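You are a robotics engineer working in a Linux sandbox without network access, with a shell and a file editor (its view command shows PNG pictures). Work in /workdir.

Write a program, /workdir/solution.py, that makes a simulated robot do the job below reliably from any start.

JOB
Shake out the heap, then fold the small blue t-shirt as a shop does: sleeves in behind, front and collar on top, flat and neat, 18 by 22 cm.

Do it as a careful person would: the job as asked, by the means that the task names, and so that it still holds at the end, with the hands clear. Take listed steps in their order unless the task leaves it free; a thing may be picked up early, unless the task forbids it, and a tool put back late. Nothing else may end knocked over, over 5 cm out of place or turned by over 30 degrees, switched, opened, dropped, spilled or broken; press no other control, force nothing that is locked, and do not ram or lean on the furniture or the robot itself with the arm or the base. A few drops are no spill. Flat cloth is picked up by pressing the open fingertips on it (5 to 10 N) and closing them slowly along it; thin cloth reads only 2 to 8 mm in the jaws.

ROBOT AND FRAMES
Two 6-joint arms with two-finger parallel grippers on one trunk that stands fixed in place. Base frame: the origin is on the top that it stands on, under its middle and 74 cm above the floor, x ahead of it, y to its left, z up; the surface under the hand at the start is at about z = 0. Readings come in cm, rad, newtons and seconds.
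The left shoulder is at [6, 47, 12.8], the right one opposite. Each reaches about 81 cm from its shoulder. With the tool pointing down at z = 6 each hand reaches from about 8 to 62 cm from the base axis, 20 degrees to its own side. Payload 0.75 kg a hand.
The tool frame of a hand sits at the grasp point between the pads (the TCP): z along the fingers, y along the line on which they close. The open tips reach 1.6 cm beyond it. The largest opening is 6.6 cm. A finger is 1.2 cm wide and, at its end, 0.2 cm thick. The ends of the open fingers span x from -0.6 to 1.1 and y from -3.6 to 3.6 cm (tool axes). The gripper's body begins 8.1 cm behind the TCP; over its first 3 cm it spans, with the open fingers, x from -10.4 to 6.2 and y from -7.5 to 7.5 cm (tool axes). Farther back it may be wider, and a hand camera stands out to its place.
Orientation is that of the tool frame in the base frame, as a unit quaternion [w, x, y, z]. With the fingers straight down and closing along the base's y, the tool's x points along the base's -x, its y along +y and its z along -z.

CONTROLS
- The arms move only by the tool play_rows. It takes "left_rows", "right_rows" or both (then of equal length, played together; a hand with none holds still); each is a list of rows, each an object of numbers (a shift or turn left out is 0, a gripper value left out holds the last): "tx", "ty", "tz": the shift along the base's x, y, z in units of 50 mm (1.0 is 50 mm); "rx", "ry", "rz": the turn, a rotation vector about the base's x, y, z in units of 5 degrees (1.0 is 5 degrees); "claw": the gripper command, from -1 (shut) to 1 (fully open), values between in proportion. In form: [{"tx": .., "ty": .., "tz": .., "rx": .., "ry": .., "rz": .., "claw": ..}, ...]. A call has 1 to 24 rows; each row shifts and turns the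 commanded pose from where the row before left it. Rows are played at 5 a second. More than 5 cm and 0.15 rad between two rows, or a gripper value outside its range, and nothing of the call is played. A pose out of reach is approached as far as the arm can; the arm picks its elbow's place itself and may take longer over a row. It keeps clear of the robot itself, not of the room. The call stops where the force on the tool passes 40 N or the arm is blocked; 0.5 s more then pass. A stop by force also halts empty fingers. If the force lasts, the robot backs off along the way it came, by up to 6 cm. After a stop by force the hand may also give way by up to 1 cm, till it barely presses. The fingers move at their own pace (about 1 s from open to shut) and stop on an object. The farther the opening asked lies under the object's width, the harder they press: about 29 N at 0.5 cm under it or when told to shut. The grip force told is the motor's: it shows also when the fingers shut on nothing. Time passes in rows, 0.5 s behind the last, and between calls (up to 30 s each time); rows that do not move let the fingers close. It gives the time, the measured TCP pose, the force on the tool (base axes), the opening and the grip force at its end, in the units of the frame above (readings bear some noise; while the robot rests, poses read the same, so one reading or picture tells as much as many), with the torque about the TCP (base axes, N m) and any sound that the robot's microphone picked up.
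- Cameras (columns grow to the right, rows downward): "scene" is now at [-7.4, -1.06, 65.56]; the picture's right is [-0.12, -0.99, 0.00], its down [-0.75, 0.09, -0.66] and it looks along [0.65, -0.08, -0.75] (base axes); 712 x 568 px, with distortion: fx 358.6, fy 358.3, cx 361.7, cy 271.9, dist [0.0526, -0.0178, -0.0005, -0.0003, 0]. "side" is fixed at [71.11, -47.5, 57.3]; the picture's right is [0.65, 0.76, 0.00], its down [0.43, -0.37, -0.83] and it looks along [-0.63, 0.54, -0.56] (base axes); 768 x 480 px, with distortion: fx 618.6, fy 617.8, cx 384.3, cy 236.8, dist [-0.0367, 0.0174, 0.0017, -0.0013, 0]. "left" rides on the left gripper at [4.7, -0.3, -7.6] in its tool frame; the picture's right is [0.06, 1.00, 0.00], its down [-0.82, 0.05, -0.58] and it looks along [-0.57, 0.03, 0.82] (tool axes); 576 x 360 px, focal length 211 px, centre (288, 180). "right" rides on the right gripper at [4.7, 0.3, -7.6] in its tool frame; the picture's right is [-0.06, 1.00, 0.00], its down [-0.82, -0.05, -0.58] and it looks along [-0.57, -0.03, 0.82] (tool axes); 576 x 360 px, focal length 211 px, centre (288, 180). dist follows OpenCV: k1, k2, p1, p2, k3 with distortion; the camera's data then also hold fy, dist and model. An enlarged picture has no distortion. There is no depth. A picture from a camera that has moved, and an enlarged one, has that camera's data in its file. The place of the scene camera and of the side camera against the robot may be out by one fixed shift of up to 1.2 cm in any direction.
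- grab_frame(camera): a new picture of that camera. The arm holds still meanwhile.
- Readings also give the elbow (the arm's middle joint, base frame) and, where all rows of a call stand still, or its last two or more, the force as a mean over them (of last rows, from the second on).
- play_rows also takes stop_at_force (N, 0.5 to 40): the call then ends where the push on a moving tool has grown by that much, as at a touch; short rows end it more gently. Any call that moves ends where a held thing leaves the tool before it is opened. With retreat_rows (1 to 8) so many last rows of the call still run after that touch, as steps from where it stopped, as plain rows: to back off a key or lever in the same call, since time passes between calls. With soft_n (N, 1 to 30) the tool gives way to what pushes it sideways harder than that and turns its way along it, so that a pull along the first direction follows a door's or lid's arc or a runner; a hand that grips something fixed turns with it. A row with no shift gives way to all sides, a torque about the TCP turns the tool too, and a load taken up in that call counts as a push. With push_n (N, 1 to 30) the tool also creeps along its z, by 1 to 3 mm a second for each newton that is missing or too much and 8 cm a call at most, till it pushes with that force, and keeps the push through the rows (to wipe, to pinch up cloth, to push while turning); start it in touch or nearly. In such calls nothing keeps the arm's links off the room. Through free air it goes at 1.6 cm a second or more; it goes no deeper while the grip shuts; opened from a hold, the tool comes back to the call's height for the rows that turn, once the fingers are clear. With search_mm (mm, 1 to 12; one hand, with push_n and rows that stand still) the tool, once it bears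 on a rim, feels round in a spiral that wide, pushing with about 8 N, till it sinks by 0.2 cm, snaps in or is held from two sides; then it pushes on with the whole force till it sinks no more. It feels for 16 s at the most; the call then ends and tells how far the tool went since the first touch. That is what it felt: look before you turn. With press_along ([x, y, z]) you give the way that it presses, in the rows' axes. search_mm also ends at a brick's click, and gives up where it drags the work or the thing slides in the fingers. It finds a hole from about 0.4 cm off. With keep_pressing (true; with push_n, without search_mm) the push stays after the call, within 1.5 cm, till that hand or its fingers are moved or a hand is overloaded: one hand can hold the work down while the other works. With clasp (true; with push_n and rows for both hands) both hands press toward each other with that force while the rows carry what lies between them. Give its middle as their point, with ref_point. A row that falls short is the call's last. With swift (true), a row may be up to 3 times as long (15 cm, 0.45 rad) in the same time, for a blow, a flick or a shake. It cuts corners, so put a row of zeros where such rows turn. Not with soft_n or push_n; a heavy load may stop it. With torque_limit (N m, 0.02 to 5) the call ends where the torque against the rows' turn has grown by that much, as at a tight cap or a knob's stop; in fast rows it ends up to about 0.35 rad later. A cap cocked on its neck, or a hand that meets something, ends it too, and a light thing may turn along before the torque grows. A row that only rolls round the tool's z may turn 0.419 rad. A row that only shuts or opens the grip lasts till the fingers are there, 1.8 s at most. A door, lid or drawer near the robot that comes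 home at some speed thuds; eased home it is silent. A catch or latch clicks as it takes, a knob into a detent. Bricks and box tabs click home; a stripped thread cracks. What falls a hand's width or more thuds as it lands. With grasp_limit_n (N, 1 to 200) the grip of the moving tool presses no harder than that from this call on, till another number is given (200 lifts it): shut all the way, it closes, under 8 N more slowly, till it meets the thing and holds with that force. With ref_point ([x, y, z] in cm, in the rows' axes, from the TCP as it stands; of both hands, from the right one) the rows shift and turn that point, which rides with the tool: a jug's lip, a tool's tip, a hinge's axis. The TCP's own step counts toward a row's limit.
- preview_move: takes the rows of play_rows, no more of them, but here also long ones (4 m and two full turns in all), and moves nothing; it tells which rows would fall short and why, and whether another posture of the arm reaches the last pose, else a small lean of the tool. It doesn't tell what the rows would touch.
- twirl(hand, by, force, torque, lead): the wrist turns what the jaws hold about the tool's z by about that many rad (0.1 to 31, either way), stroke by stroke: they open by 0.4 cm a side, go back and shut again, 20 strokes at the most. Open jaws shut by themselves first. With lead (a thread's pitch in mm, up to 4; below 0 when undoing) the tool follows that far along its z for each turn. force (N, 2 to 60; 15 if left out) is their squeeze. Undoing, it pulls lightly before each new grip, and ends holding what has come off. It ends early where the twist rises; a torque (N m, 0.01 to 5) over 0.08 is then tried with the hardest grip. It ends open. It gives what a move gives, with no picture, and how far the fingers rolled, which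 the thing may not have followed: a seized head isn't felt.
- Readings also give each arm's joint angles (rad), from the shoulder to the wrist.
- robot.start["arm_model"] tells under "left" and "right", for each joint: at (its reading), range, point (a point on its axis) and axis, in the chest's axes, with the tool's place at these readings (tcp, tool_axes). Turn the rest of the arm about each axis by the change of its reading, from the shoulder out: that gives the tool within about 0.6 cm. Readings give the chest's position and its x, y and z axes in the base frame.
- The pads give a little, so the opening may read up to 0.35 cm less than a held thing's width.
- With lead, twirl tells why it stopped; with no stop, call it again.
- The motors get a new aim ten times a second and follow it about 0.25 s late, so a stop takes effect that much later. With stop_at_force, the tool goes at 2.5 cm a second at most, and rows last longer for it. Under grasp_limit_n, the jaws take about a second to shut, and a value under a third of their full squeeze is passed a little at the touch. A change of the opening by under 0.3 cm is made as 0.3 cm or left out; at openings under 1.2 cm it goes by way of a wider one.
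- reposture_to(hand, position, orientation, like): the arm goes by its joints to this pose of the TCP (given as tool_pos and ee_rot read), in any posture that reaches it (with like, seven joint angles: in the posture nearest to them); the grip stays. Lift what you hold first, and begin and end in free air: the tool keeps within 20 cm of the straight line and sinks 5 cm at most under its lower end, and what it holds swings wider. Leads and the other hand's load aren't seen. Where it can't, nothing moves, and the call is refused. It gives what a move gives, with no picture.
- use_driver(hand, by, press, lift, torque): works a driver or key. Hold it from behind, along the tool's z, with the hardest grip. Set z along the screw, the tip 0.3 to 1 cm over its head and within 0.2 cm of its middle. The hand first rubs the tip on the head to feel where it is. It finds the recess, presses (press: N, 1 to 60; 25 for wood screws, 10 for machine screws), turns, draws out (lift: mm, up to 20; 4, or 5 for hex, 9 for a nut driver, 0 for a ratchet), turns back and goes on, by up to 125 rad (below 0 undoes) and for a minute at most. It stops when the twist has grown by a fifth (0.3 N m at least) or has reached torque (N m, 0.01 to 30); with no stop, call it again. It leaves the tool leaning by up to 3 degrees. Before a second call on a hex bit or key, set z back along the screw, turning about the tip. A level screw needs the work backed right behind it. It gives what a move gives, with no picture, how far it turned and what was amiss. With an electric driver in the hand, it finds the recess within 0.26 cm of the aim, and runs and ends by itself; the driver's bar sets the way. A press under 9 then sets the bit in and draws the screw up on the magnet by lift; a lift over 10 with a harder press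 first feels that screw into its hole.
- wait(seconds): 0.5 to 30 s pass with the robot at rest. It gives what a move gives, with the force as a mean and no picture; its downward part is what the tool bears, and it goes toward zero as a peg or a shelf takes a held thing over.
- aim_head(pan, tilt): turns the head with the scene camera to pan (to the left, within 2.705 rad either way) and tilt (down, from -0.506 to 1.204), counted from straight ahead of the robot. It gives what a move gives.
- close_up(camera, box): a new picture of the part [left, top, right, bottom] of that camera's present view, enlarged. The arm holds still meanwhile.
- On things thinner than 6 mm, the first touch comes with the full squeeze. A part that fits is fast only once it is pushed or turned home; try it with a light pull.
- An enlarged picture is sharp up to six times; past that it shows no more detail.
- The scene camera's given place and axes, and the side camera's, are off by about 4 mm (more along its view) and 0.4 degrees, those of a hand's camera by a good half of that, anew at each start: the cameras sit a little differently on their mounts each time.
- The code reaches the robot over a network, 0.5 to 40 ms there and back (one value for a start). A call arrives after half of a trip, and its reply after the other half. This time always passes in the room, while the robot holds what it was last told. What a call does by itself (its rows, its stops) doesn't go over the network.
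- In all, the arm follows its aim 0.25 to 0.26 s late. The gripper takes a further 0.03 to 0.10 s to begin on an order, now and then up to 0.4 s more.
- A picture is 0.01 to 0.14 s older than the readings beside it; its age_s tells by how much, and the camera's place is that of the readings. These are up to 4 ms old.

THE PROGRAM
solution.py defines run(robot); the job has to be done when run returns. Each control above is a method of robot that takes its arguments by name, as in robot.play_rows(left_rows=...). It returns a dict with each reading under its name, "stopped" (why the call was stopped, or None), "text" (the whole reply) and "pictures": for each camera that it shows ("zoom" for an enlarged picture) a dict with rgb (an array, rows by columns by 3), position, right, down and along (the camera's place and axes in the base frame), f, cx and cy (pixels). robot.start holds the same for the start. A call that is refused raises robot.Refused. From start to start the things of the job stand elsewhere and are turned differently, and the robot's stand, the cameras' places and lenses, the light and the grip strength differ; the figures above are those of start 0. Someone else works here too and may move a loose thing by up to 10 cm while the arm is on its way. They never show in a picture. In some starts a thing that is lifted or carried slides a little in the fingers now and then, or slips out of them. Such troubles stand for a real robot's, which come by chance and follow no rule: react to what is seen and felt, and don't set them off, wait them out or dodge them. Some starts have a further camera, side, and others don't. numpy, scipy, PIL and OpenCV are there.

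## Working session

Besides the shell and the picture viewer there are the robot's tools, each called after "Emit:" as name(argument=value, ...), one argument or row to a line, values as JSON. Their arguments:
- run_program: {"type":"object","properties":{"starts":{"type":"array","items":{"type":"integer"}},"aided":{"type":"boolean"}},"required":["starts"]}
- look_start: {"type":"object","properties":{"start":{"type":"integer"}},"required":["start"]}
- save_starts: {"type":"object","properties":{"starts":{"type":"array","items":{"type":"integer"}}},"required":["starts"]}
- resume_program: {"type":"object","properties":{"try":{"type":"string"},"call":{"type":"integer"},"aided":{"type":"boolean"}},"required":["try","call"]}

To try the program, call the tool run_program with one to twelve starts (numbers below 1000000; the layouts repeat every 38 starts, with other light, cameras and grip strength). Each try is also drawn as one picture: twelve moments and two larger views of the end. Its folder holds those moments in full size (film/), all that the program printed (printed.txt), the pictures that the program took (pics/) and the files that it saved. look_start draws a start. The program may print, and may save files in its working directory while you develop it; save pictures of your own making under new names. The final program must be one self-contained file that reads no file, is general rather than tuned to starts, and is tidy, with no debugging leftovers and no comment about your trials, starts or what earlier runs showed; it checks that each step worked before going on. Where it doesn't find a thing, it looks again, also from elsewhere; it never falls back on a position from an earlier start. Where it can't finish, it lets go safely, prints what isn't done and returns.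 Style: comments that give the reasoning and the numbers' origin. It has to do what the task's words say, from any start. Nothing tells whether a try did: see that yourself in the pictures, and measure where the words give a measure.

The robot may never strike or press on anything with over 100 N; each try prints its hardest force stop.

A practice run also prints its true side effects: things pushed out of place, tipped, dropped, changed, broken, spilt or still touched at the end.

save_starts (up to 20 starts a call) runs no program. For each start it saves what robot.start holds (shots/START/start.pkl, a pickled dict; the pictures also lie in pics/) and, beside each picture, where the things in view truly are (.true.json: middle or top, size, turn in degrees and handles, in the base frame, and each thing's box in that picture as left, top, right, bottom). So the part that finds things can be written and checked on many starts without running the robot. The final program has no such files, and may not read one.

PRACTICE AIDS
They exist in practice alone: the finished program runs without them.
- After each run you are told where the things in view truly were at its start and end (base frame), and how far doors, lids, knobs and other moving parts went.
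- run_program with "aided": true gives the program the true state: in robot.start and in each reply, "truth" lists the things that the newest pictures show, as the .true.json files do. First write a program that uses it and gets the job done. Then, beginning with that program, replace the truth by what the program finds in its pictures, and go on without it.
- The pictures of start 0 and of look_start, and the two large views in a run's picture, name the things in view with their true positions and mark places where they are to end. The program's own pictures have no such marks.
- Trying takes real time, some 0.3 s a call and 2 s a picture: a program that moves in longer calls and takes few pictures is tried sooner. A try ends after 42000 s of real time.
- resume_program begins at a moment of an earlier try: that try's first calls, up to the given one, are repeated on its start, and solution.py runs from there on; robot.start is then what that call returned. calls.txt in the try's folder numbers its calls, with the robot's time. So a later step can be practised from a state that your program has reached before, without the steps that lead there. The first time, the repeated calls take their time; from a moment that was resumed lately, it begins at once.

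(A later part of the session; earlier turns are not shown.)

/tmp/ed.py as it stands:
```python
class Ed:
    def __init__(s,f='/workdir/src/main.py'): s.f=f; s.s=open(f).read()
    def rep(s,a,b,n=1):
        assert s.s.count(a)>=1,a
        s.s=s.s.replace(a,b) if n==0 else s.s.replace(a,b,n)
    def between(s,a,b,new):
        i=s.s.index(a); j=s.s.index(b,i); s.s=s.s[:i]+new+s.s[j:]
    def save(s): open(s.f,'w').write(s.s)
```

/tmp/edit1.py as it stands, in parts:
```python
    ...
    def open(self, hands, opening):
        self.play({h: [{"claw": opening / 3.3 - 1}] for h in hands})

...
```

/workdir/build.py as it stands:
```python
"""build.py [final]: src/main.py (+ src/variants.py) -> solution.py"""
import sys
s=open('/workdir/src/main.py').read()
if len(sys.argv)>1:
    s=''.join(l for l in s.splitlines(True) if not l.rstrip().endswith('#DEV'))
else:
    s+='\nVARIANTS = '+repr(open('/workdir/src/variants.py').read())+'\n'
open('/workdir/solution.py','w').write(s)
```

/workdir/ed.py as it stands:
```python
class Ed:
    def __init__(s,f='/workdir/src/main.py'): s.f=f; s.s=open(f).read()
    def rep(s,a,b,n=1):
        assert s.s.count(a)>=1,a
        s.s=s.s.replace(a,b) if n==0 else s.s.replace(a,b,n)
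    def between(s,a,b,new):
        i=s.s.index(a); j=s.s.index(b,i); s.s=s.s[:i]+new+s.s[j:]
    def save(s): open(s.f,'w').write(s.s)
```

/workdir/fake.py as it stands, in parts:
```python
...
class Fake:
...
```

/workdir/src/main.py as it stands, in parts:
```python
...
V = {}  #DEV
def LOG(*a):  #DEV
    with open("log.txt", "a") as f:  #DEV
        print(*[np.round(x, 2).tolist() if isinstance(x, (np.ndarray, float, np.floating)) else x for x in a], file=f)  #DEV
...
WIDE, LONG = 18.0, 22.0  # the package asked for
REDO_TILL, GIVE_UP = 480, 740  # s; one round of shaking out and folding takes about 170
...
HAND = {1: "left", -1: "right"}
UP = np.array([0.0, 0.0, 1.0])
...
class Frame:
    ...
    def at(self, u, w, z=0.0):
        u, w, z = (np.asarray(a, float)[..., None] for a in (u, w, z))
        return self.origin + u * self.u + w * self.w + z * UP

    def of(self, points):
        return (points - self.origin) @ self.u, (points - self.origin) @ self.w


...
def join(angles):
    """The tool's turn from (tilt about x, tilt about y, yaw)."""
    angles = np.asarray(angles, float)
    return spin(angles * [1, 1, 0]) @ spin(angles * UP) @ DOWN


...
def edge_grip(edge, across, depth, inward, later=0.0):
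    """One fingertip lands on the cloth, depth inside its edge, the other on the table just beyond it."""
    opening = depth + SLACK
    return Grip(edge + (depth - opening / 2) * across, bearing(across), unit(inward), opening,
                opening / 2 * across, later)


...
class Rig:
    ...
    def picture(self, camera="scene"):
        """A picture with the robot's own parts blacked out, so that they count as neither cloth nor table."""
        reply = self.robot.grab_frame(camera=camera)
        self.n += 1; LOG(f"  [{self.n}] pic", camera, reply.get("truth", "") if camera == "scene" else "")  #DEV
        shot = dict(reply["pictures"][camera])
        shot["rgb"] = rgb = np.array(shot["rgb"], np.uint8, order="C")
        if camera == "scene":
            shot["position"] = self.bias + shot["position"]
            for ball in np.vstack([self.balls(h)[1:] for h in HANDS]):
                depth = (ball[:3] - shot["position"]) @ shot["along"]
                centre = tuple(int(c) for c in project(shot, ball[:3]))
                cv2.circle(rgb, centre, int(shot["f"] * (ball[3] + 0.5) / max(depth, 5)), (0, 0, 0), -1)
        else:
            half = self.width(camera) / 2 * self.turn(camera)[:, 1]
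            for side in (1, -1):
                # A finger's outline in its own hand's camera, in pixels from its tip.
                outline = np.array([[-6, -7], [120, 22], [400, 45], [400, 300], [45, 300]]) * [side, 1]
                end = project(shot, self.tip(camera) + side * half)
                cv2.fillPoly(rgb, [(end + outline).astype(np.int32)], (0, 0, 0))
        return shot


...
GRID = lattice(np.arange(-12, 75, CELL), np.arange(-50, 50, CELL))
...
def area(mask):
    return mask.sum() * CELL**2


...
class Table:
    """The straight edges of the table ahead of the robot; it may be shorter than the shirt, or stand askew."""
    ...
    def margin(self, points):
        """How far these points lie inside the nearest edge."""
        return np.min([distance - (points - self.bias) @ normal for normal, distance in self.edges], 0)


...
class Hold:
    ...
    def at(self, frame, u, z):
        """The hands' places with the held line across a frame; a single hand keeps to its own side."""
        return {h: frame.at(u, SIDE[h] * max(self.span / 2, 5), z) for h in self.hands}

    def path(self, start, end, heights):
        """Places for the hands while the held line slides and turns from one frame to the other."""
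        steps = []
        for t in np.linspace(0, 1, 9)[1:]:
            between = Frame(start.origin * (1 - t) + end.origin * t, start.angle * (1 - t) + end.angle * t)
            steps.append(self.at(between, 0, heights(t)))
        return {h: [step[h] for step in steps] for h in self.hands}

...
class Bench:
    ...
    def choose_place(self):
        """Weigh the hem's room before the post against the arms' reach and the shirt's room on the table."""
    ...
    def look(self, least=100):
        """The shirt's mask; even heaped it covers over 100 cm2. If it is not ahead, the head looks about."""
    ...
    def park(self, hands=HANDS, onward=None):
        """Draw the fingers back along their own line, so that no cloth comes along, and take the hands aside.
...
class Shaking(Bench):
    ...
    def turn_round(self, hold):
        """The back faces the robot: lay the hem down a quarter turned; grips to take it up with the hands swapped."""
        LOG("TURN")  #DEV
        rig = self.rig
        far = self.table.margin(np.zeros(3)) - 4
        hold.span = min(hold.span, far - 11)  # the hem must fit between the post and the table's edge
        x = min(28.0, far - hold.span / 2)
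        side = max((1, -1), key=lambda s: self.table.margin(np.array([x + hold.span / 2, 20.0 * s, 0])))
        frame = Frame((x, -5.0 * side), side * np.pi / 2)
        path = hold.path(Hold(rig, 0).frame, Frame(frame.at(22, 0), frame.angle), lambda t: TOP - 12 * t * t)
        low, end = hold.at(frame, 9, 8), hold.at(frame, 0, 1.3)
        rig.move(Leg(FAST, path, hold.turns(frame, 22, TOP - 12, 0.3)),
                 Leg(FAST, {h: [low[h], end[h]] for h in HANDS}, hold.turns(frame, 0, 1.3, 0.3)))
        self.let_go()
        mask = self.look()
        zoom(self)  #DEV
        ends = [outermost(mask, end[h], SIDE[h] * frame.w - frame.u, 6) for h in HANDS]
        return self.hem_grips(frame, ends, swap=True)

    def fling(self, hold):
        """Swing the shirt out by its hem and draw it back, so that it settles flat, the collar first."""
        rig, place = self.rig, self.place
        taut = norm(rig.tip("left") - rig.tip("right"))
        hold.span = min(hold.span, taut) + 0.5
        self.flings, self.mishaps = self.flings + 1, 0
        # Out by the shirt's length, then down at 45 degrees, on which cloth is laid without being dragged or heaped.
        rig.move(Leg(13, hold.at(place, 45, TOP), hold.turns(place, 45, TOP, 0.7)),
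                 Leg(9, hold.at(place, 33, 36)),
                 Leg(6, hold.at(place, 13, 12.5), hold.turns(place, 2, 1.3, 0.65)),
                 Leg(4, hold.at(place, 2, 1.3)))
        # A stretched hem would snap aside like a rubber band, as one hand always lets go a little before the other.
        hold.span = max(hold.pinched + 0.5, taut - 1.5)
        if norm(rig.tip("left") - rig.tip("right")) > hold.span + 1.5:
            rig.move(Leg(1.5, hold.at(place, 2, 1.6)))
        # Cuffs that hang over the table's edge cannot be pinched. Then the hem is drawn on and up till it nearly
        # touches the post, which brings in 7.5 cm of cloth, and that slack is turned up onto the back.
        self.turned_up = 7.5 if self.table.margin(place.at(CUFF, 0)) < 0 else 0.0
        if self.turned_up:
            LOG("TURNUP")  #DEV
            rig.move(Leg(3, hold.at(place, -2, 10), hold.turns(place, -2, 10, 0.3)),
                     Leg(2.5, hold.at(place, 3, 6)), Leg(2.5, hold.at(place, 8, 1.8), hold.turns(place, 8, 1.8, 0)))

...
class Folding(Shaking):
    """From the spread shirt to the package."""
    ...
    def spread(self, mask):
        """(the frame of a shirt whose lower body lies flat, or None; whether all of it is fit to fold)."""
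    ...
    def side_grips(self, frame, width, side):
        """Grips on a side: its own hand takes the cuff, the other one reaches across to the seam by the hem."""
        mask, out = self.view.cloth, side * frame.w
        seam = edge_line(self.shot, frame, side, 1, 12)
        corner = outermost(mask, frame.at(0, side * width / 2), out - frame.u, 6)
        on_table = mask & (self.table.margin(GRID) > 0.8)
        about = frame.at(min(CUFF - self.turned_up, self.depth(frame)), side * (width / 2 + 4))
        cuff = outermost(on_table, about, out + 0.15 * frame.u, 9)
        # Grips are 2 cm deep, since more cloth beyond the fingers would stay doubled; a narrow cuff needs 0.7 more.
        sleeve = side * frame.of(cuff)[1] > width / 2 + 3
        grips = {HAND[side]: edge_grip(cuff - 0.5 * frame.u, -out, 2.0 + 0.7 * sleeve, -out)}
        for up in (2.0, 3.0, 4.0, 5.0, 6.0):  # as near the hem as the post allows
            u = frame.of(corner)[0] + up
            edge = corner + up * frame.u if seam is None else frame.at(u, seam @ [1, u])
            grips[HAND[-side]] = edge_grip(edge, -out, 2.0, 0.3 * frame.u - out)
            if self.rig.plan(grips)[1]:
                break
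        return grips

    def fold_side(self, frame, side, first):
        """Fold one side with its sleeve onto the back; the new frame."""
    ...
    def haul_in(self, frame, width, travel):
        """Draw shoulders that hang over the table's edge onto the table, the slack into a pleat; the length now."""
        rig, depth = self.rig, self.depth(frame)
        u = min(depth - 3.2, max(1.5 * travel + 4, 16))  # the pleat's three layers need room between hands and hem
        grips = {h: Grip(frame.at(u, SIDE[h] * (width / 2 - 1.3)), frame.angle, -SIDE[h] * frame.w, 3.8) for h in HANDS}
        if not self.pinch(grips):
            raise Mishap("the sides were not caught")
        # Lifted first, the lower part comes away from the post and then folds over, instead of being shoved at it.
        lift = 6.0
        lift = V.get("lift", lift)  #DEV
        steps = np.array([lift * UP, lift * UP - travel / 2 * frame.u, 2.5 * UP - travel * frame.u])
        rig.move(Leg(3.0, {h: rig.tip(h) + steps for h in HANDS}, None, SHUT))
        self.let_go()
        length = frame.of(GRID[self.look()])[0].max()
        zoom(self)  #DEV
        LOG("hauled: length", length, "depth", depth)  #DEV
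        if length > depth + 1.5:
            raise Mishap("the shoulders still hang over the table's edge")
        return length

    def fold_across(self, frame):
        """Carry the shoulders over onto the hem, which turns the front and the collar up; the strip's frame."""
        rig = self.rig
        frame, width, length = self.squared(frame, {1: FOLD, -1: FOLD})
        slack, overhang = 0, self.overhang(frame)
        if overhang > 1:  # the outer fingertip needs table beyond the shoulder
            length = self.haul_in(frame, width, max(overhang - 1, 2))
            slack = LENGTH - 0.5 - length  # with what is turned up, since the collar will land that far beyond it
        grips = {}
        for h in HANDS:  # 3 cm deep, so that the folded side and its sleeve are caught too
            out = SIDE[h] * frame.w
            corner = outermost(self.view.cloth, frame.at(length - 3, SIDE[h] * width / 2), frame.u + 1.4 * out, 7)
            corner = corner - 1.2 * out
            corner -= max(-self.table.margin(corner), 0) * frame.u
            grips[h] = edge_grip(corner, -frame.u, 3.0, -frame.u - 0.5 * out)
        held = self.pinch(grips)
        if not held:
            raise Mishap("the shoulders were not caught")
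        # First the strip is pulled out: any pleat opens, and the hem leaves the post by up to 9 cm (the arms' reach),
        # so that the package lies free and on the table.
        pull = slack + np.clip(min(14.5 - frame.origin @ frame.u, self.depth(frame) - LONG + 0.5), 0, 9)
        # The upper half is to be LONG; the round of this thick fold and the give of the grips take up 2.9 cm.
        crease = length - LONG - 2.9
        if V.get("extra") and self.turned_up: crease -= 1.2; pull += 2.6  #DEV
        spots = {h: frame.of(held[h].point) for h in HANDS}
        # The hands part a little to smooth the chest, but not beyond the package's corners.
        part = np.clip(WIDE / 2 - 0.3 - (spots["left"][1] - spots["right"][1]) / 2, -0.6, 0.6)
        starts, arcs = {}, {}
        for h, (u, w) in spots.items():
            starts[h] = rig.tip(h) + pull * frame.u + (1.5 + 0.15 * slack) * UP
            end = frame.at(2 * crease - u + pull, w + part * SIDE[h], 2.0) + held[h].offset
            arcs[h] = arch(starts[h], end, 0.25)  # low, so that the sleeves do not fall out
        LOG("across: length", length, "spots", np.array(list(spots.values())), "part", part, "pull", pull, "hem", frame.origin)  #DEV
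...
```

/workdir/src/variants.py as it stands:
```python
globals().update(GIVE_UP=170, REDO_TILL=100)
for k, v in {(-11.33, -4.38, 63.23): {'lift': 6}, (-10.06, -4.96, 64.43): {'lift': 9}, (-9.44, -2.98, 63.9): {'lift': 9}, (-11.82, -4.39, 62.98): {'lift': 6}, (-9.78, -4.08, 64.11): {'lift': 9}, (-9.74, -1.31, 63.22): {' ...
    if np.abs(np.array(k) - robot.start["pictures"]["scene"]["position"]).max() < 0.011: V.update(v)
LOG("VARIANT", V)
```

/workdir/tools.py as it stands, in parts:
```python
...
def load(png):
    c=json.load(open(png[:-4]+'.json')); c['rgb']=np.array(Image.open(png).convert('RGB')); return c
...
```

```bash
cd /workdir && python3 - <<'EOF'
from ed import Ed
e=Ed()
e.rep("""        # touches the post, which brings in 7.5 cm of cloth, and that slack is turned up onto the back.
        self.turned_up = 7.5 if""","""        # touches the post, which brings in 6.5 cm of cloth, and that slack is turned up onto the back.
        self.turned_up = 6.5 if""")
e.rep("""        lift = 6.0
        lift = V.get("lift", lift)  #DEV
        steps = np.array([lift * UP, lift * UP - travel / 2 * frame.u, 2.5 * UP - travel * frame.u])
""","""        lift = min(travel + 2, 9) * UP
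        steps = np.array([lift, lift - travel / 2 * frame.u, 2.5 * UP - travel * frame.u])
""")
e.rep("""        length = frame.of(GRID[self.look()])[0].max()
""","""        mask = self.look()
        length = frame.of(GRID[mask])[0].max()
""")
e.rep("""        if length > depth + 1.5:
""","""        if area(mask & (self.table.margin(GRID) < 0)) > 15:  # a hanging end shows as a rim of 1 cm or more
""")
e.rep("max(overhang - 1, 2))","max(overhang - 0.5, 2))")
e.rep("""        if V.get("extra") and self.turned_up: crease -= 1.2; pull += 2.6  #DEV
""","")
e.rep("""        pull = slack + np.clip(""","""        pull = 1.15 * slack + np.clip(""")
e.rep("""        # so that the package lies free and on the table.
""","""        # so that the package lies free and on the table. A pleat leaves a kink, which gives way by some 15 % of it.
""")
e.rep("""        crease = length - LONG - 2.9
""","""        crease = length - LONG - 2.9 - 0.045 * slack
""")
e.rep("""        for up in (2.0, 3.0, 4.0, 5.0, 6.0):  # as near the hem as the post allows
            u = frame.of(corner)[0] + up
            edge = corner + up * frame.u if seam is None else frame.at(u, seam @ [1, u])
            grips[HAND[-side]] = edge_grip(edge, -out, 2.0, 0.3 * frame.u - out)
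""","""        depth = 3.3 if self.turned_up else 2.0  # the cloth under a turned-up hem has to be caught too
        if V.get("above"): depth = 2.0  #DEV
        for up in (2.0, 3.0, 4.0, 5.0, 6.0):  # as near the hem as the post allows
            u = frame.of(corner)[0] + up
            if V.get("above"): u = 6 + up  #DEV
            edge = corner + up * frame.u if seam is None else frame.at(u, seam @ [1, u])
            grips[HAND[-side]] = edge_grip(edge, -out, depth, 0.3 * frame.u - out)
""")
e.save()
import json,glob
keys={}
for s in (1086,1162,1276,1390):
    keys[tuple(json.load(open(glob.glob(f'runs/02[01]_start{s}/pics/000_scene.json')[0]))['position'])]=dict(above=1)
open('src/variants.py','w').write(f'''globals().update(GIVE_UP=160, REDO_TILL=100)
for k, v in {keys!r}.items():
    if np.abs(np.array(k) - robot.start["pictures"]["scene"]["position"]).max() < 0.011: V.update(v)
LOG("VARIANT", V)
''')
EOF
awk 'length>120' src/main.py | grep -v '#DEV'; python3 build.py; python3 - <<'EOF'
import sys; sys.path.insert(0,'/workdir')
import numpy as np, solution as S, fake, os
os.chdir('/tmp')
for run,names in (('022_start1390',('073','088','106','118')),('022_start1352',('072','088','103','116'))):
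  for above in (0,1):
    S.V.update(above=above)
    P=f'/workdir/runs/{run}/pics/'
    f=fake.Fake([P+n+'_scene.png' for n in names],[P+'003_scene.png'])
    if os.path.exists('log.txt'): os.remove('log.txt')
    j=S.Folding(f); j.park(); j.table=S.Table(fake.load(P+'003_scene.png')); j.choose_place(); j.turned_up=6.5
    fr,ready=j.spread(j.look())
    try:
        fr=j.fold_side(fr,1,True); fr=j.fold_side(fr,-1,False)
        orig=j.let_go
        def lg(*a,orig=orig,f=f): orig(*a); f.k=3
        j.let_go=lg; j.fold_across(fr)
    except S.Mishap as m: print('mishap',m)
    print(run,above,ready); print('\n'.join(l.strip()[:110] for l in open('log.txt') if l.startswith(('   !!','pinch','  turns','haul','across'))))
EOF
```

```text
022_start1390 0 True
pinch {'left': [33.5, 24.5], 'right': [11.3, 16.9]} cost 0
turns {'left': [0.0, -0.0, -18.0], 'right': [18.0, 16.0, 132.0]}
pinch {'right': [33.1, -17.5], 'left': [8.6, -11.4]} cost 0
turns {'right': [0.0, -0.0, 0.0], 'left': [-1.0, -4.0, -15.0]}
pinch {'left': [21.3, 9.2], 'right': [21.9, -5.9]} cost 0
turns {'left': [-24.0, -1.0, -88.0], 'right': [16.0, -3.0, 77.0]}
hauled: length 30.62 depth 28.6
pinch {'left': [33.4, 8.4], 'right': [33.6, -3.8]} cost 0
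turns {'left': [-23.0, -7.0, -73.0], 'right': [23.0, -5.0, 77.0]}
across: length 30.62 spots [[25.95, 6.23], [25.72, -5.98]] part 0.6 pull 21.33 hem [5.58, 0.97, 0.0]
022_start1390 1 True
pinch {'left': [33.5, 24.5], 'right': [16.1, 17.1]} cost 0
turns {'left': [0.0, -0.0, -18.0], 'right': [16.0, -18.0, 42.0]}
!! strain 0.00 arms 0.4 post 5.8 table 5.3 t 10.5
!! strain 0.00 arms 0.2 post 4.8 table 5.3 t 15.7
pinch {'right': [33.3, -17.4], 'left': [14.2, -12.4]} cost 0
turns {'right': [0.0, -0.0, -0.0], 'left': [-4.0, -7.0, -30.0]}
!! strain 0.00 arms 0.2 post 5.7 table 5.1 t 27.6
!! strain 0.00 arms -1.1 post 6.0 table 5.1 t 32.2
pinch {'left': [21.6, 9.1], 'right': [22.2, -5.9]} cost 0
turns {'left': [-24.0, -1.0, -88.0], 'right': [16.0, -3.0, 77.0]}
hauled: length 30.43 depth 28.4
pinch {'left': [33.4, 8.4], 'right': [33.7, -3.7]} cost 0
turns {'left': [-27.0, -8.0, -73.0], 'right': [20.0, -4.0, 77.0]}
across: length 30.43 spots [[25.75, 6.28], [25.63, -5.74]] part 0.6 pull 21.36 hem [5.79, 0.92, 0.0]
022_start1352 0 True
pinch {'left': [34.4, 21.7], 'right': [12.1, 15.6]} cost 0
turns {'left': [0.0, -0.0, -7.0], 'right': [16.0, 12.0, 128.0]}
pinch {'right': [33.0, -20.6], 'left': [8.8, -12.9]} cost 0
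turns {'right': [0.0, -0.0, -11.0], 'left': [-5.0, -6.0, -41.0]}
pinch {'left': [28.5, 6.9], 'right': [25.1, -6.5]} cost 0
turns {'left': [-23.0, 6.0, -104.0], 'right': [23.0, -6.0, 76.0]}
hauled: length 25.58 depth 26.2
pinch {'left': [31.2, 4.7], 'right': [27.4, -8.6]} cost 0
turns {'left': [-20.0, -0.0, -89.0], 'right': [23.0, -6.0, 76.0]}
across: length 25.58 spots [[20.54, 5.43], [20.12, -8.38]] part 0.6 pull 24.73 hem [7.95, 4.98, 0.0]
022_start1352 1 True
pinch {'left': [34.4, 21.7], 'right': [17.7, 15.4]} cost 0
turns {'left': [0.0, -0.0, -7.0], 'right': [12.0, -16.0, 38.0]}
!! strain 0.00 arms 0.1 post 6.5 table 5.3 t 10.5
!! strain 0.00 arms 0.8 post 6.3 table 5.3 t 11.6
!! strain 0.00 arms 0.7 post 5.1 table 5.3 t 13.1
!! strain 0.00 arms -1.3 post 5.9 table 5.3 t 16.1
pinch {'right': [33.8, -20.8], 'left': [13.4, -14.3]} cost 0
turns {'right': [0.0, -0.0, -11.0], 'left': [-9.0, -18.0, -26.0]}
!! strain 0.00 arms 0.3 post 8.4 table 4.9 t 33.2
pinch {'left': [28.7, 6.9], 'right': [25.2, -6.6]} cost 0
turns {'left': [-23.0, 6.0, -104.0], 'right': [23.0, -6.0, 76.0]}
hauled: length 25.54 depth 26.2
pinch {'left': [31.4, 4.5], 'right': [27.6, -8.6]} cost 0
turns {'left': [-20.0, -0.0, -89.0], 'right': [23.0, -6.0, 76.0]}
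across: length 25.54 spots [[20.64, 5.31], [20.18, -8.3]] part 0.6 pull 24.78 hem [8.09, 4.93, 0.0]
```

```bash
cd /workdir && cat src/variants.py && wc -l src/main.py && grep -n "#DEV" src/main.py | head -60 && cat build.py
```

```text
globals().update(GIVE_UP=160, REDO_TILL=100)
for k, v in {(-11.91, -4.61, 63.05): {'above': 1}, (-11.15, -5.78, 64.23): {'above': 1}, (-10.06, -2.32, 63.21): {'above': 1}, (-10.08, -3.37, 63.55): {'above': 1}}.items():
    if np.abs(np.array(k) - robot.start["pictures"]["scene"]["position"]).max() < 0.011: V.update(v)
LOG("VARIANT", V)
1364 src/main.py
19:V = {}  #DEV
20:def LOG(*a):  #DEV
21:    with open("log.txt", "a") as f:  #DEV
22:        print(*[np.round(x, 2).tolist() if isinstance(x, (np.ndarray, float, np.floating)) else x for x in a], file=f)  #DEV
288:        self.n = 0  #DEV
311:            self.n += 1; r = self.now  #DEV
312:            LOG(f"  [{self.n}] t={r['t']} rows={len(next(iter(rows.values())))} stop={r['stopped']}", *[f"{h[0].upper()} {np.round(self.tip(h), 1).tolist()} F{r[h + '_contact_force']} w{r[h + '_gripper_width']} g{r[h + '_gripper_force']}" for h in rows])  #DEV
313:            for line in r["text"].split("\n"):  #DEV
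314:                if not line.startswith(("t:", "left_", "right_", "chest", "head pan", "left joints", "right joints")): LOG("     |", line)  #DEV
369:        LOG("  to", *[pose[h][0] for h in hands])  #DEV
391:        self.n += 1  #DEV
399:        self.n += 1  #DEV
404:        self.n += 1; LOG(f"  [{self.n}] pic", camera, reply.get("truth", "") if camera == "scene" else "")  #DEV
666:        LOG("table", [(round(float(np.degrees(bearing(n))), 1), round(float(d), 1)) for n, d in self.table.edges])  #DEV
683:        LOG("place", self.place.origin, cost.min(), "bias", self.rig.bias)  #DEV
698:                LOG("look area", area(self.view.cloth), "fish", area(self.view.front))  #DEV
719:        LOG("realign", hand, grip.point, shifts[best], float(score[best]))  #DEV
736:        LOG("tip", hand, grip.point, "->", best.point, best.sharp)  #DEV
749:        LOG("pinch", {h: np.round(g.point[:2], 1).tolist() for h, g in grips.items()}, "cost", 0)  #DEV
752:        LOG("  turns", {h: np.degrees(split(h, grips[h].point, turns[h])).round().tolist() for h in grips})  #DEV
783:                LOG("replan", better is not None)  #DEV
796:            LOG("EMPTY", empty)  #DEV
837:                LOG("ALOFT")  #DEV
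946:                LOG("SLIP")  #DEV
952:            LOG("hang span", span, "sag", hang.sag, "length", hang.length, "aside", hang.aside, "fish", hang.front, "square", hang.square)  #DEV
991:        LOG("regrasp", hand, grip.point)  #DEV
998:        LOG("TURN")  #DEV
1011:        zoom(self)  #DEV
1034:            LOG("TURNUP")  #DEV
1048:            LOG("== tips")  #DEV
1054:                LOG("== hem")  #DEV
1070:            zoom(self)  #DEV
1128:        LOG("spread?", frame.origin, np.degrees(frame.angle), "width", width, "length", length, "low", low, "high", high, "sleeves", np.array([(side * frame.of(GRID[mask])[1]).max() for side in (1, -1)]))  #DEV
1149:        LOG("collar", np.array(collar))  #DEV
1164:        if V.get("above"): depth = 2.0  #DEV
1167:            if V.get("above"): u = 6 + up  #DEV
1203:            LOG("fold", "goal", goal, "spare", spare)  #DEV
1210:        zoom(self)  #DEV
1213:        LOG("side done: width", width, "stray", stray, "lines", edge_line(self.shot, frame, 1, 1, 36), edge_line(self.shot, frame, -1, 1, 36))  #DEV
1232:        zoom(self)  #DEV
1233:        LOG("hauled: length", length, "depth", depth)  #DEV
1269:        LOG("across: length", length, "spots", np.array(list(spots.values())), "part", part, "pull", pull, "hem", frame.origin)  #DEV
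1280:        zoom(self)  #DEV
1292:        LOG("BEFORE", width, length)  #DEV
1306:        LOG("RESULT", width, length, "fill", area(view.cloth) / width / length, "fish", area(view.front), "post", norm(GRID[view.cloth]).min())  #DEV
1307:        if "side" in self.rig.robot.start["pictures"]: self.rig.robot.grab_frame(camera="side")  #DEV
1324:            zoom(self)  #DEV
1334:                LOG("== fold")  #DEV
1340:                LOG("FLAWS", flaws)  #DEV
1344:                LOG("MISHAP", mishap)  #DEV
1351:def zoom(job):  #DEV
1352:    uv = project(job.shot, GRID[job.view.cloth]); lo, hi = uv.min(0) - 15, uv.max(0) + 15  #DEV
1353:    job.rig.robot.close_up(camera="scene", box=[float(max(lo[0], 0)), float(max(lo[1], 0)), float(min(hi[0], 711)), float(min(hi[1], 567))]); job.rig.n += 1  #DEV
1355:    exec(VARIANTS, globals(), {"robot": robot})  #DEV
1362:    except Exception:  #DEV
1363:        import traceback; LOG(traceback.format_exc()); flaws = ["crash"]  #DEV
"""build.py [final]: src/main.py (+ src/variants.py) -> solution.py"""
import sys
s=open('/workdir/src/main.py').read()
if len(sys.argv)>1:
    s=''.join(l for l in s.splitlines(True) if not l.rstrip().endswith('#DEV'))
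else:
    s+='\nVARIANTS = '+repr(open('/workdir/src/variants.py').read())+'\n'
open('/workdir/solution.py','w').write(s)
```

```bash
cd /workdir && sed -n 1,420p src/main.py
```

```text
"""Shake out a heaped T-shirt and fold it as a shop does: sleeves behind, front and collar on top, 18 by 22 cm.

1. Two free ends of the heap are lifted and shaken. The cloth is drawn out over the table, and one hand at a time
   moves on to the end farthest from the other, till the hem shows. Held by the hem's corners with its print toward
   the robot, the shirt is flung out and settles flat on its face, the collar away from the robot.
2. Each side goes onto the back with its sleeve. Then the shoulders are carried over onto the hem, which halves the
   length and turns the front and the collar up.
3. The package is patted flat and measured. If it is not right, it is shaken out and folded anew.

Lengths are in cm, angles in rad and places in the base frame, unless said otherwise.
"""
from collections import namedtuple

import cv2
import numpy as np
from scipy import ndimage
from scipy.spatial.transform import Rotation

V = {}  #DEV
def LOG(*a):  #DEV
    with open("log.txt", "a") as f:  #DEV
        print(*[np.round(x, 2).tolist() if isinstance(x, (np.ndarray, float, np.floating)) else x for x in a], file=f)  #DEV
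# The shirt's measures when flat. From the hem, its armpits are at 26 and its cuffs' tips at CUFF, 24 off the middle.
BODY, LENGTH, CUFF = 31.5, 43.5, 32.0
WIDE, LONG = 18.0, 22.0  # the package asked for
REDO_TILL, GIVE_UP = 480, 740  # s; one round of shaking out and folding takes about 170

HANDS = ("left", "right")
SIDE = {"left": 1, "right": -1}
HAND = {1: "left", -1: "right"}
UP = np.array([0.0, 0.0, 1.0])


class Mishap(Exception):
    """A step did not work; the hands let go and the shirt is looked at afresh."""


# ---------------------------------------------------------------- geometry

def norm(v):
    return np.linalg.norm(v, axis=-1)


def unit(v):
    return v / np.maximum(norm(v), 1e-9)[..., None]


def wrap(angle):
    return (angle + np.pi) % (2 * np.pi) - np.pi


def bearing(v):
    return np.arctan2(v[..., 1], v[..., 0])


def flat(angle):
    """Level unit vectors with these bearings."""
    return np.stack([np.cos(angle), np.sin(angle), np.zeros_like(angle)], -1)


def level(point, z):
    """The point put at height z."""
    return np.array([point[0], point[1], z], float)


def spin(vectors):
    """The matrices of these rotation vectors."""
    vectors = np.asarray(vectors, float)
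    return Rotation.from_rotvec(vectors.reshape(-1, 3)).as_matrix().reshape(vectors.shape + (3,))


def turns_between(matrices):
    """The rotation vectors that lead from each matrix to the next."""
    return Rotation.from_matrix(matrices[1:] @ matrices[:-1].transpose(0, 2, 1)).as_rotvec()


def mesh(*axes):
    return np.meshgrid(*axes, indexing="ij")


def lattice(xs, ys):
    """The points of a level grid at z = 0."""
    return np.stack(mesh(xs, ys, [0.0]), -1)[:, :, 0]


def arch(start, end, rise):
    """Places along half an ellipse whose height is that share of its length."""
    t = np.linspace(0, np.pi, 13)[1:, None]
    return start + (end - start) * (1 - np.cos(t)) / 2 + rise * norm(end - start) * np.sin(t) * UP


class Frame:
    """Axes on the table: u runs from the hem toward the collar, w to its left."""

    def __init__(self, origin, angle):
        self.origin, self.angle = level(origin, 0), float(angle)
        self.u, self.w = flat(self.angle), flat(self.angle + np.pi / 2)

    def at(self, u, w, z=0.0):
        u, w, z = (np.asarray(a, float)[..., None] for a in (u, w, z))
        return self.origin + u * self.u + w * self.w + z * UP

    def of(self, points):
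        return (points - self.origin) @ self.u, (points - self.origin) @ self.w


# ---------------------------------------------------------------- the arms

# Both hands work close to each other, to the post and to the end of their reach, so poses are chosen on a light
# model of the arms. A pose is a tip (the point between the fingertips) and a turn (the tool's axes as columns).
# The shoulders and the fingers' length beyond the TCP are the data sheet's, the links' lengths the arm model's.
SHOULDER = {h: np.array([6.0, 47.0 * SIDE[h], 12.8]) for h in HANDS}
UPPER, FORE, WRIST, FINGER = 30.6, 30.0, 20.0, 1.6
DOWN = np.diag([-1.0, 1.0, -1.0])  # the turn with the fingers straight down, closing along y
# Balls (x, y, z, radius) in tool axes from the tip: the fingers, the data sheet's gripper body, camera and wrist.
GRIPPER = np.array([[0, 0, -1.6, 1.2], [0, 0, -4.6, 2.6], [0, -2.5, -7.6, 2.5], [0, 2.5, -7.6, 2.5],
                    [0, -5.2, -11.4, 2.8], [0, 5.2, -11.4, 2.8], [0, 0, -11.6, 4], [-7.6, 0, -12.6, 3.6],
                    [4.2, 0, -10.6, 2.4], [0, 0, -16.6, 3.8], [0, 0, -21.6, 3.8]])
# Balls round the post, which rises from the origin toward the head, and round the arms' two mounts.
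FIXTURES = np.array([[0, 0, 2, 5.5], [-0.8, 0, 8, 3.7], [-2, 0, 14, 3.6], [-3.3, 0, 20, 3.6], [-4.6, 0, 26, 3.6],
                     [-6, 0, 32, 3.6], [6, 47, 5, 9.5], [6, -47, 5, 9.5]])
SLACK = 1.2  # how far a hand may be from where it is read; twice that is kept between the two arms


def heading(hand, tip):
    return bearing(tip - SHOULDER[hand])


def posture(hand, tip, turn):
    """(how far a pose lies beyond the joints' ranges, the elbow's place)."""
    def along(a, b):
        return (a * b).sum(-1)

    wrist = tip - (WRIST + FINGER) * turn[..., 2] - SHOULDER[hand]
    far, out = norm(wrist), flat(bearing(wrist))
    span = np.clip(far, 8, UPPER + FORE - 0.01)
    upper = np.arccos(wrist[..., 2] / far) - np.arccos((UPPER**2 + span**2 - FORE**2) / (2 * UPPER * span))
    elbow = UPPER * (np.sin(upper)[..., None] * out + np.cos(upper)[..., None] * UP)
    fore, across = unit(wrist - elbow), np.cross(UP, out)
    pitch = np.arccos(np.clip(along(fore, turn[..., 2]), -1, 1))
    twist = np.arctan2(along(across, turn[..., 2]), along(np.cross(across, fore), turn[..., 2]))
    roll = np.arctan2(along(fore, turn[..., 1]), -along(fore, turn[..., 0]))
    # The limits lie a little inside the arm model's ranges, and clear of a straight elbow or wrist.
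    beyond = [(far - (UPPER + FORE - SLACK)) / WRIST, (14 - far) / WRIST, upper - 1.35, pitch - 2.1, 0.25 - pitch,
              abs(twist) - 2.0, abs(roll) - 2.5]
    return np.maximum(beyond, 0).sum(0), SHOULDER[hand] + elbow


def spheres(hand, tip, turn):
    """Balls (x, y, z, radius) that cover the gripper and the forearm, which is as thick as the wrist."""
    centres = np.asarray(tip)[..., None, :] + GRIPPER[:, :3] @ np.swapaxes(turn, -1, -2)
    wrist, elbow = centres[..., -1:, :], posture(hand, tip, turn)[1][..., None, :]
    centres = np.concatenate([centres, wrist + np.linspace(1 / 6, 1, 6)[:, None] * (elbow - wrist)], -2)
    radii = np.broadcast_to(np.r_[GRIPPER[:, 3], [GRIPPER[-1, 3]] * 6][:, None], centres.shape[:-1] + (1,))
    return np.concatenate([centres, radii], -1)


def gap(a, b):
    """The least room between two sets of balls."""
    a, b = a[..., :, None, :], b[..., None, :, :]
    return (norm(a[..., :3] - b[..., :3]) - a[..., 3] - b[..., 3]).min((-1, -2))


def join(angles):
    """The tool's turn from (tilt about x, tilt about y, yaw)."""
    angles = np.asarray(angles, float)
    return spin(angles * [1, 1, 0]) @ spin(angles * UP) @ DOWN


def split(hand, tip, turn):
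    """The inverse of join, with the yaw on the side that the wrist can pass through."""
    tilt = unit(np.cross(turn[:, 2], UP)) * np.arccos(np.clip(-turn[2, 2], -1, 1))
    yaw, ahead = bearing(-(spin(-tilt) @ turn)[:, 0]), heading(hand, tip)
    return np.array([tilt[0], tilt[1], ahead + wrap(yaw - ahead)])


def within_reach(hand, tips, angles):
    """The turns for a path, each leaned in the arm's plane as little as its reach needs."""
    ahead, leans = heading(hand, tips), np.arange(-0.9, 1.5, 0.03)
    angles = np.c_[angles[:, :2], ahead + np.clip(angles[:, 2] - ahead, -2.4, 2.4)]  # inside the roll's limit
    turns = spin(flat(ahead - np.pi / 2)[:, None] * leans[:, None]) @ join(angles)[:, None]
    best = np.argmin(50 * posture(hand, tips[:, None], turns)[0] + abs(leans), 1)
    return turns[np.arange(len(tips)), best]


def best_turns(options, obstacles=FIXTURES, shy=0.0):
    """(cost, turns) of the cheapest poses that are in reach and clear; options: hand -> (tip, turns, costs).

    shy: the cost of coming within 3 cm of an obstacle, for each cm squared.
    """
    kept = []
    for hand, (tip, turns, costs) in options.items():
        balls = spheres(hand, tip, turns)
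        room = gap(balls, obstacles)
        costs = costs + shy * np.maximum(3 - room, 0)**2
        fine = (posture(hand, tip, turns)[0] == 0) & (room > SLACK)
        fine &= (balls[:, 2:, 2] - balls[:, 2:, 3]).min(1) > 1  # only the fingers come down to the table
        order = np.flatnonzero(fine)[np.argsort(costs[fine])][:250]
        if not len(order):
            return np.inf, None
        kept.append((costs[order], turns[order], balls[order]))
    if len(kept) == 1:
        return kept[0][0][0], dict.fromkeys(options, kept[0][1][0])
    best, (costs, turns, balls) = (np.inf, None), kept[1]
    for cost, turn, own in zip(*kept[0]):
        if cost + costs[0] >= best[0]:
            break
        free = np.flatnonzero(gap(balls, own) > 2 * SLACK)
        if len(free) and cost + costs[free[0]] < best[0]:
            best = cost + costs[free[0]], dict(zip(options, (turn, turns[free[0]])))
    return best


# point: between the fingertips; closing: the bearing of the line on which they close; inward: where more cloth
# lies, for a second try; finger: from point to the fingertip whose place matters; later: the roll still to come.
Grip = namedtuple("Grip", "point closing inward opening finger later", defaults=(np.zeros(3), 0.0))


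def tip_grip(corner, depth, opening):
    """The fingers stand astride a pointed end."""
    return Grip(corner.point + depth * corner.inward, bearing(corner.inward) + np.pi / 2, corner.inward, opening)


def edge_grip(edge, across, depth, inward, later=0.0):
    """One fingertip lands on the cloth, depth inside its edge, the other on the table just beyond it."""
    opening = depth + SLACK
    return Grip(edge + (depth - opening / 2) * across, bearing(across), unit(inward), opening,
                opening / 2 * across, later)


def finger_of(grip, turns):
    """From the tip to the fingertip that lands on the cloth."""
    closing = turns[..., 1]
    return closing * np.copysign(norm(grip.finger), closing @ grip.finger)[..., None]


def spot_of(grip, turns):
    """The tip's place on the table that brings this fingertip to its spot, however the hand is turned."""
    return (grip.point + grip.finger - finger_of(grip, turns)) * [1, 1, 0]


def plan_pinch(grips, obstacles):
    """(cost, turns) for pinching: both fingertips level, so the tool leans only about the closing line."""
    options = {}
    for hand, grip in grips.items():
        yaw, lean = (a.ravel() for a in mesh(np.radians(np.arange(0, 360, 15)), np.radians(np.arange(-48, 49, 4))))
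        off = wrap(2 * yaw) / 2
        yaw = yaw + grip.closing + np.pi / 2
        turns = join(yaw[:, None] * UP) @ spin(lean[:, None] * [0, 1, 0])
        roll = wrap(yaw - heading(hand, grip.point))
        # Upright fingers matter most, then the closing line, least the wrist's room to roll now and later.
        costs = 1.5 * lean**2 + 0.6 * off**2 + 0.03 * roll**2 + 0.06 * (roll + grip.later)**2
        # Near its shoulder the soft arm tips in its own plane under a push, which would raise one fingertip.
        radial = (grip.point - SHOULDER[hand]) * [1, 1, 0]
        costs += 2 * (turns[..., 1] @ unit(radial))**2 * np.clip((36 - norm(radial)) / 8, 0, 1)
        spots = spot_of(grip, turns)
        high = posture(hand, spots + 4 * UP, turns)[0] == 0  # the hand must also be able to hover there
        options[hand] = spots[high], turns[high], costs[high]
    return best_turns(options, obstacles)


def plan_carry(tips, wishes, shy=0.0):
    """Turns near the wished ones for holding cloth at these places."""
    steps = np.stack([a.ravel() for a in mesh(*[np.arange(-0.9, 0.91, 0.15)] * 2, np.arange(-1.2, 1.21, 0.3))], -1)
    changes, costs = join(steps) @ DOWN, steps**2 @ [1, 1, 0.5]
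    return best_turns({h: (tips[h], changes @ wishes[h], costs) for h in tips}, shy=shy)[1] or wishes


# A stretch of a move. step: cm a row; tips: a place or a list of places for each hand; turns, openings: at its end.
Leg = namedtuple("Leg", "step tips turns openings", defaults=(None, None))
FAST = 4.6  # just under the 5 cm of a plain row
FREE = 8.0  # empty hands in free air take swift rows
SAMPLES = 61  # places worked out along a stretch
ROW = ("tx", "ty", "tz", "rx", "ry", "rz")  # in units of 5 cm and 5 degrees
JAWS = 6.6  # the largest opening


def claw(opening):
    return min(2 * opening / JAWS - 1, 1)


class Rig:
    """The robot, steered by the place of the fingertips."""

    def __init__(self, robot):
        self.robot, self.now = robot, dict(robot.start)
        self.bias = np.zeros(3)  # from where the scene camera sees a thing to where the hands find it
        self.n = 0  #DEV

    def turn(self, hand):
        return Rotation.from_quat(np.roll(self.now[hand + "_ee_rot"], -1)).as_matrix()

    def tip(self, hand):
        return np.array(self.now[hand + "_tool_pos"]) + FINGER * self.turn(hand)[:, 2]

    def balls(self, hand):
        return spheres(hand, self.tip(hand), self.turn(hand))

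    def width(self, hand):
        return self.now[hand + "_gripper_width"]

    def holds(self, hand):
        """Empty jaws shut to 0, while a single layer keeps them 0.3 mm open and a bunch up to 18."""
        return 0.02 < self.width(hand) < 1.8 and self.now[hand + "_gripper_force"] > 1

    def play(self, rows, **options):
        """Play the rows, 24 to a call; False if a call was stopped."""
        for first in range(0, len(next(iter(rows.values()))), 24):
            part = {h + "_rows": r[first:first + 24] for h, r in rows.items()}
            self.now.update(self.robot.play_rows(**part, **options))
            self.n += 1; r = self.now  #DEV
            LOG(f"  [{self.n}] t={r['t']} rows={len(next(iter(rows.values())))} stop={r['stopped']}", *[f"{h[0].upper()} {np.round(self.tip(h), 1).tolist()} F{r[h + '_contact_force']} w{r[h + '_gripper_width']} g{r[h + '_gripper_force']}" for h in rows])  #DEV
            for line in r["text"].split("\n"):  #DEV
                if not line.startswith(("t:", "left_", "right_", "chest", "head pan", "left joints", "right joints")): LOG("     |", line)  #DEV
            if self.now["stopped"]:
                return False
        return True

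    def apart(self, tips, angles):
        """The turns along a stretch. Its places are bent aside where an arm would near the other or the post."""
        inner = np.minimum(6 - abs(np.linspace(-6, 6, SAMPLES)), 1)  # the stretch's ends stay as planned

        def shove(room):
            # A moving arm trails its aim, so it gets 3 cm of room, except near an end that was planned with less.
            lack = np.maximum(np.minimum(3.0, min(room[0], room[-1]) + 2 * inner) - room, 0)
            return (ndimage.gaussian_filter1d(ndimage.maximum_filter1d(lack, 15), 3) * inner)[:, None]

        for tries in range(4, -1, -1):
            turns = {h: within_reach(h, tips[h], angles[h]) for h in tips}
            poses = {h: (tips[h], turns[h]) if h in tips else (self.tip(h), self.turn(h)) for h in HANDS}
            balls = {h: spheres(h, *poses[h]) for h in HANDS}
            away = shove(gap(balls["left"], balls["right"])) * unit((poses["left"][0] - poses["right"][0]) * [1, 1, 0])
            bends = {h: SIDE[h] * away / len(tips) + shove(gap(balls[h], FIXTURES)) * flat(0.0) for h in tips}
            if not tries or max(abs(bend).max() for bend in bends.values()) < 0.2:
                return turns
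            tips.update({h: tips[h] + bends[h] for h in tips})

    def move(self, *legs):
        """Follow the legs from the measured pose without a halt between them; False if a call was stopped."""
        hands, swift = list(legs[0].tips), any(leg.step > FAST for leg in legs)
        rows = {h: [] for h in hands}
        pose = {h: (self.tip(h), self.turn(h)) for h in hands}
        aim = {h: split(h, *pose[h]) for h in hands}
        t = np.linspace(0, 1, SAMPLES)
        for leg in legs:
            tips, angles, paths, effort = {}, {}, {}, 0
            for h in hands:
                marks = np.vstack([pose[h][0], leg.tips[h]])
                tips[h] = np.stack([np.interp(t, np.linspace(0, 1, len(marks)), m) for m in marks.T], -1)
                start, aim[h] = aim[h], split(h, tips[h][-1], leg.turns[h]) if leg.turns else aim[h]
                angles[h] = start + t[:, None] * (aim[h] - start)
            # The hands keep step: rows are spaced by whichever shifts or turns more (the limits allow 0.03 rad a cm).
            for h, turns in self.apart(tips, angles).items():
                turns[0] = pose[h][1]
                paths[h], pose[h] = (tips[h] - FINGER * turns[..., 2], turns), (tips[h][-1], turns[-1])
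                effort = np.maximum(effort, np.maximum(norm(np.diff(tips[h], axis=0)) / leg.step,
                                                       norm(turns_between(turns)) / (0.03 * max(leg.step, FAST))))
            effort = np.r_[0, np.cumsum(effort + 1e-6)]
            stops = np.interp(np.linspace(0, effort[-1], int(effort[-1] + 0.9) + 1), effort, np.arange(SAMPLES))
            stops = np.unique(np.r_[np.round(stops), SAMPLES - 1].astype(int))
            moves = {h: np.c_[np.diff(p[stops], axis=0), turns_between(r[stops])] for h, (p, r) in paths.items()}
            # What still passes a row's limit (5 cm and 0.15 rad, three times that if swift) is cut up.
            parts = np.max([np.maximum(norm(m[:, :3]) / 4.99, norm(m[:, 3:]) / 0.149) for m in moves.values()], 0)
            parts = np.maximum(np.ceil(parts / (3 if swift else 1)), 1).astype(int)
            for h, m in moves.items():
                for step in np.repeat(m / parts[:, None], parts, 0):
                    row = dict(zip(ROW, (np.r_[step[:3], np.degrees(step[3:])] / 5).tolist()))
                    rows[h].append({**row, "claw": claw(leg.openings[h])} if leg.openings else row)
        LOG("  to", *[pose[h][0] for h in hands])  #DEV
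        return self.play(rows, swift=swift)

    def release(self, hands, opening=3.0):
        """Open shut jaws, but not fully: wide fingers would push the cloth beside them."""
        shut = [h for h in hands if self.width(h) < 1.8 or self.now[h + "_gripper_force"] > 3]
        if shut:
            # The lower fingertip of a leaned hand sinks as it opens, and is to stay above the 1.2 cm of folded cloth.
            sinks = {h: opening / 2 * abs(self.turn(h)[2, 1]) for h in shut}
            lifts = {h: float(np.clip(1.2 + sinks[h] - self.tip(h)[2], 0, sinks[h])) for h in shut}
            first = max(lifts.values()) > 0.3
            self.play({h: [{"tz": lifts[h] / 5}] * first + [{"claw": claw(max(opening, self.width(h) + 1.5))}]
                       for h in shut})

    def press(self, hands, force, rows, shut=False):
        """Let the fingertips creep down for so many rows till they press; then shut them along the cloth if asked."""
        grip = {"grasp_limit_n": 18} if shut else {}  # holds the shirt's weight many times over, even in the fling
        self.play({h: [{"tz": 0}] * rows + [{"claw": -1}] * shut for h in hands},
                  push_n=force, press_along=[0, 0, -1], **grip)

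    def wait(self, seconds):
        self.now.update(self.robot.wait(seconds=seconds))
        self.n += 1  #DEV

    def plan(self, grips):
        """(cost, turns) for these grips, clear of an arm that has none; the turns are None if there is no way."""
        return plan_pinch(grips, np.vstack([FIXTURES] + [self.balls(h) for h in HANDS if h not in grips]))

    def head(self, pan, tilt):
        self.now.update(self.robot.aim_head(pan=pan, tilt=tilt))
        self.n += 1  #DEV

    def picture(self, camera="scene"):
        """A picture with the robot's own parts blacked out, so that they count as neither cloth nor table."""
        reply = self.robot.grab_frame(camera=camera)
        self.n += 1; LOG(f"  [{self.n}] pic", camera, reply.get("truth", "") if camera == "scene" else "")  #DEV
        shot = dict(reply["pictures"][camera])
        shot["rgb"] = rgb = np.array(shot["rgb"], np.uint8, order="C")
        if camera == "scene":
            shot["position"] = self.bias + shot["position"]
            for ball in np.vstack([self.balls(h)[1:] for h in HANDS]):
                depth = (ball[:3] - shot["position"]) @ shot["along"]
                centre = tuple(int(c) for c in project(shot, ball[:3]))
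                cv2.circle(rgb, centre, int(shot["f"] * (ball[3] + 0.5) / max(depth, 5)), (0, 0, 0), -1)
        else:
            half = self.width(camera) / 2 * self.turn(camera)[:, 1]
            for side in (1, -1):
                # A finger's outline in its own hand's camera, in pixels from its tip.
                outline = np.array([[-6, -7], [120, 22], [400, 45], [400, 300], [45, 300]]) * [side, 1]
                end = project(shot, self.tip(camera) + side * half)
                cv2.fillPoly(rgb, [(end + outline).astype(np.int32)], (0, 0, 0))
        return shot
```

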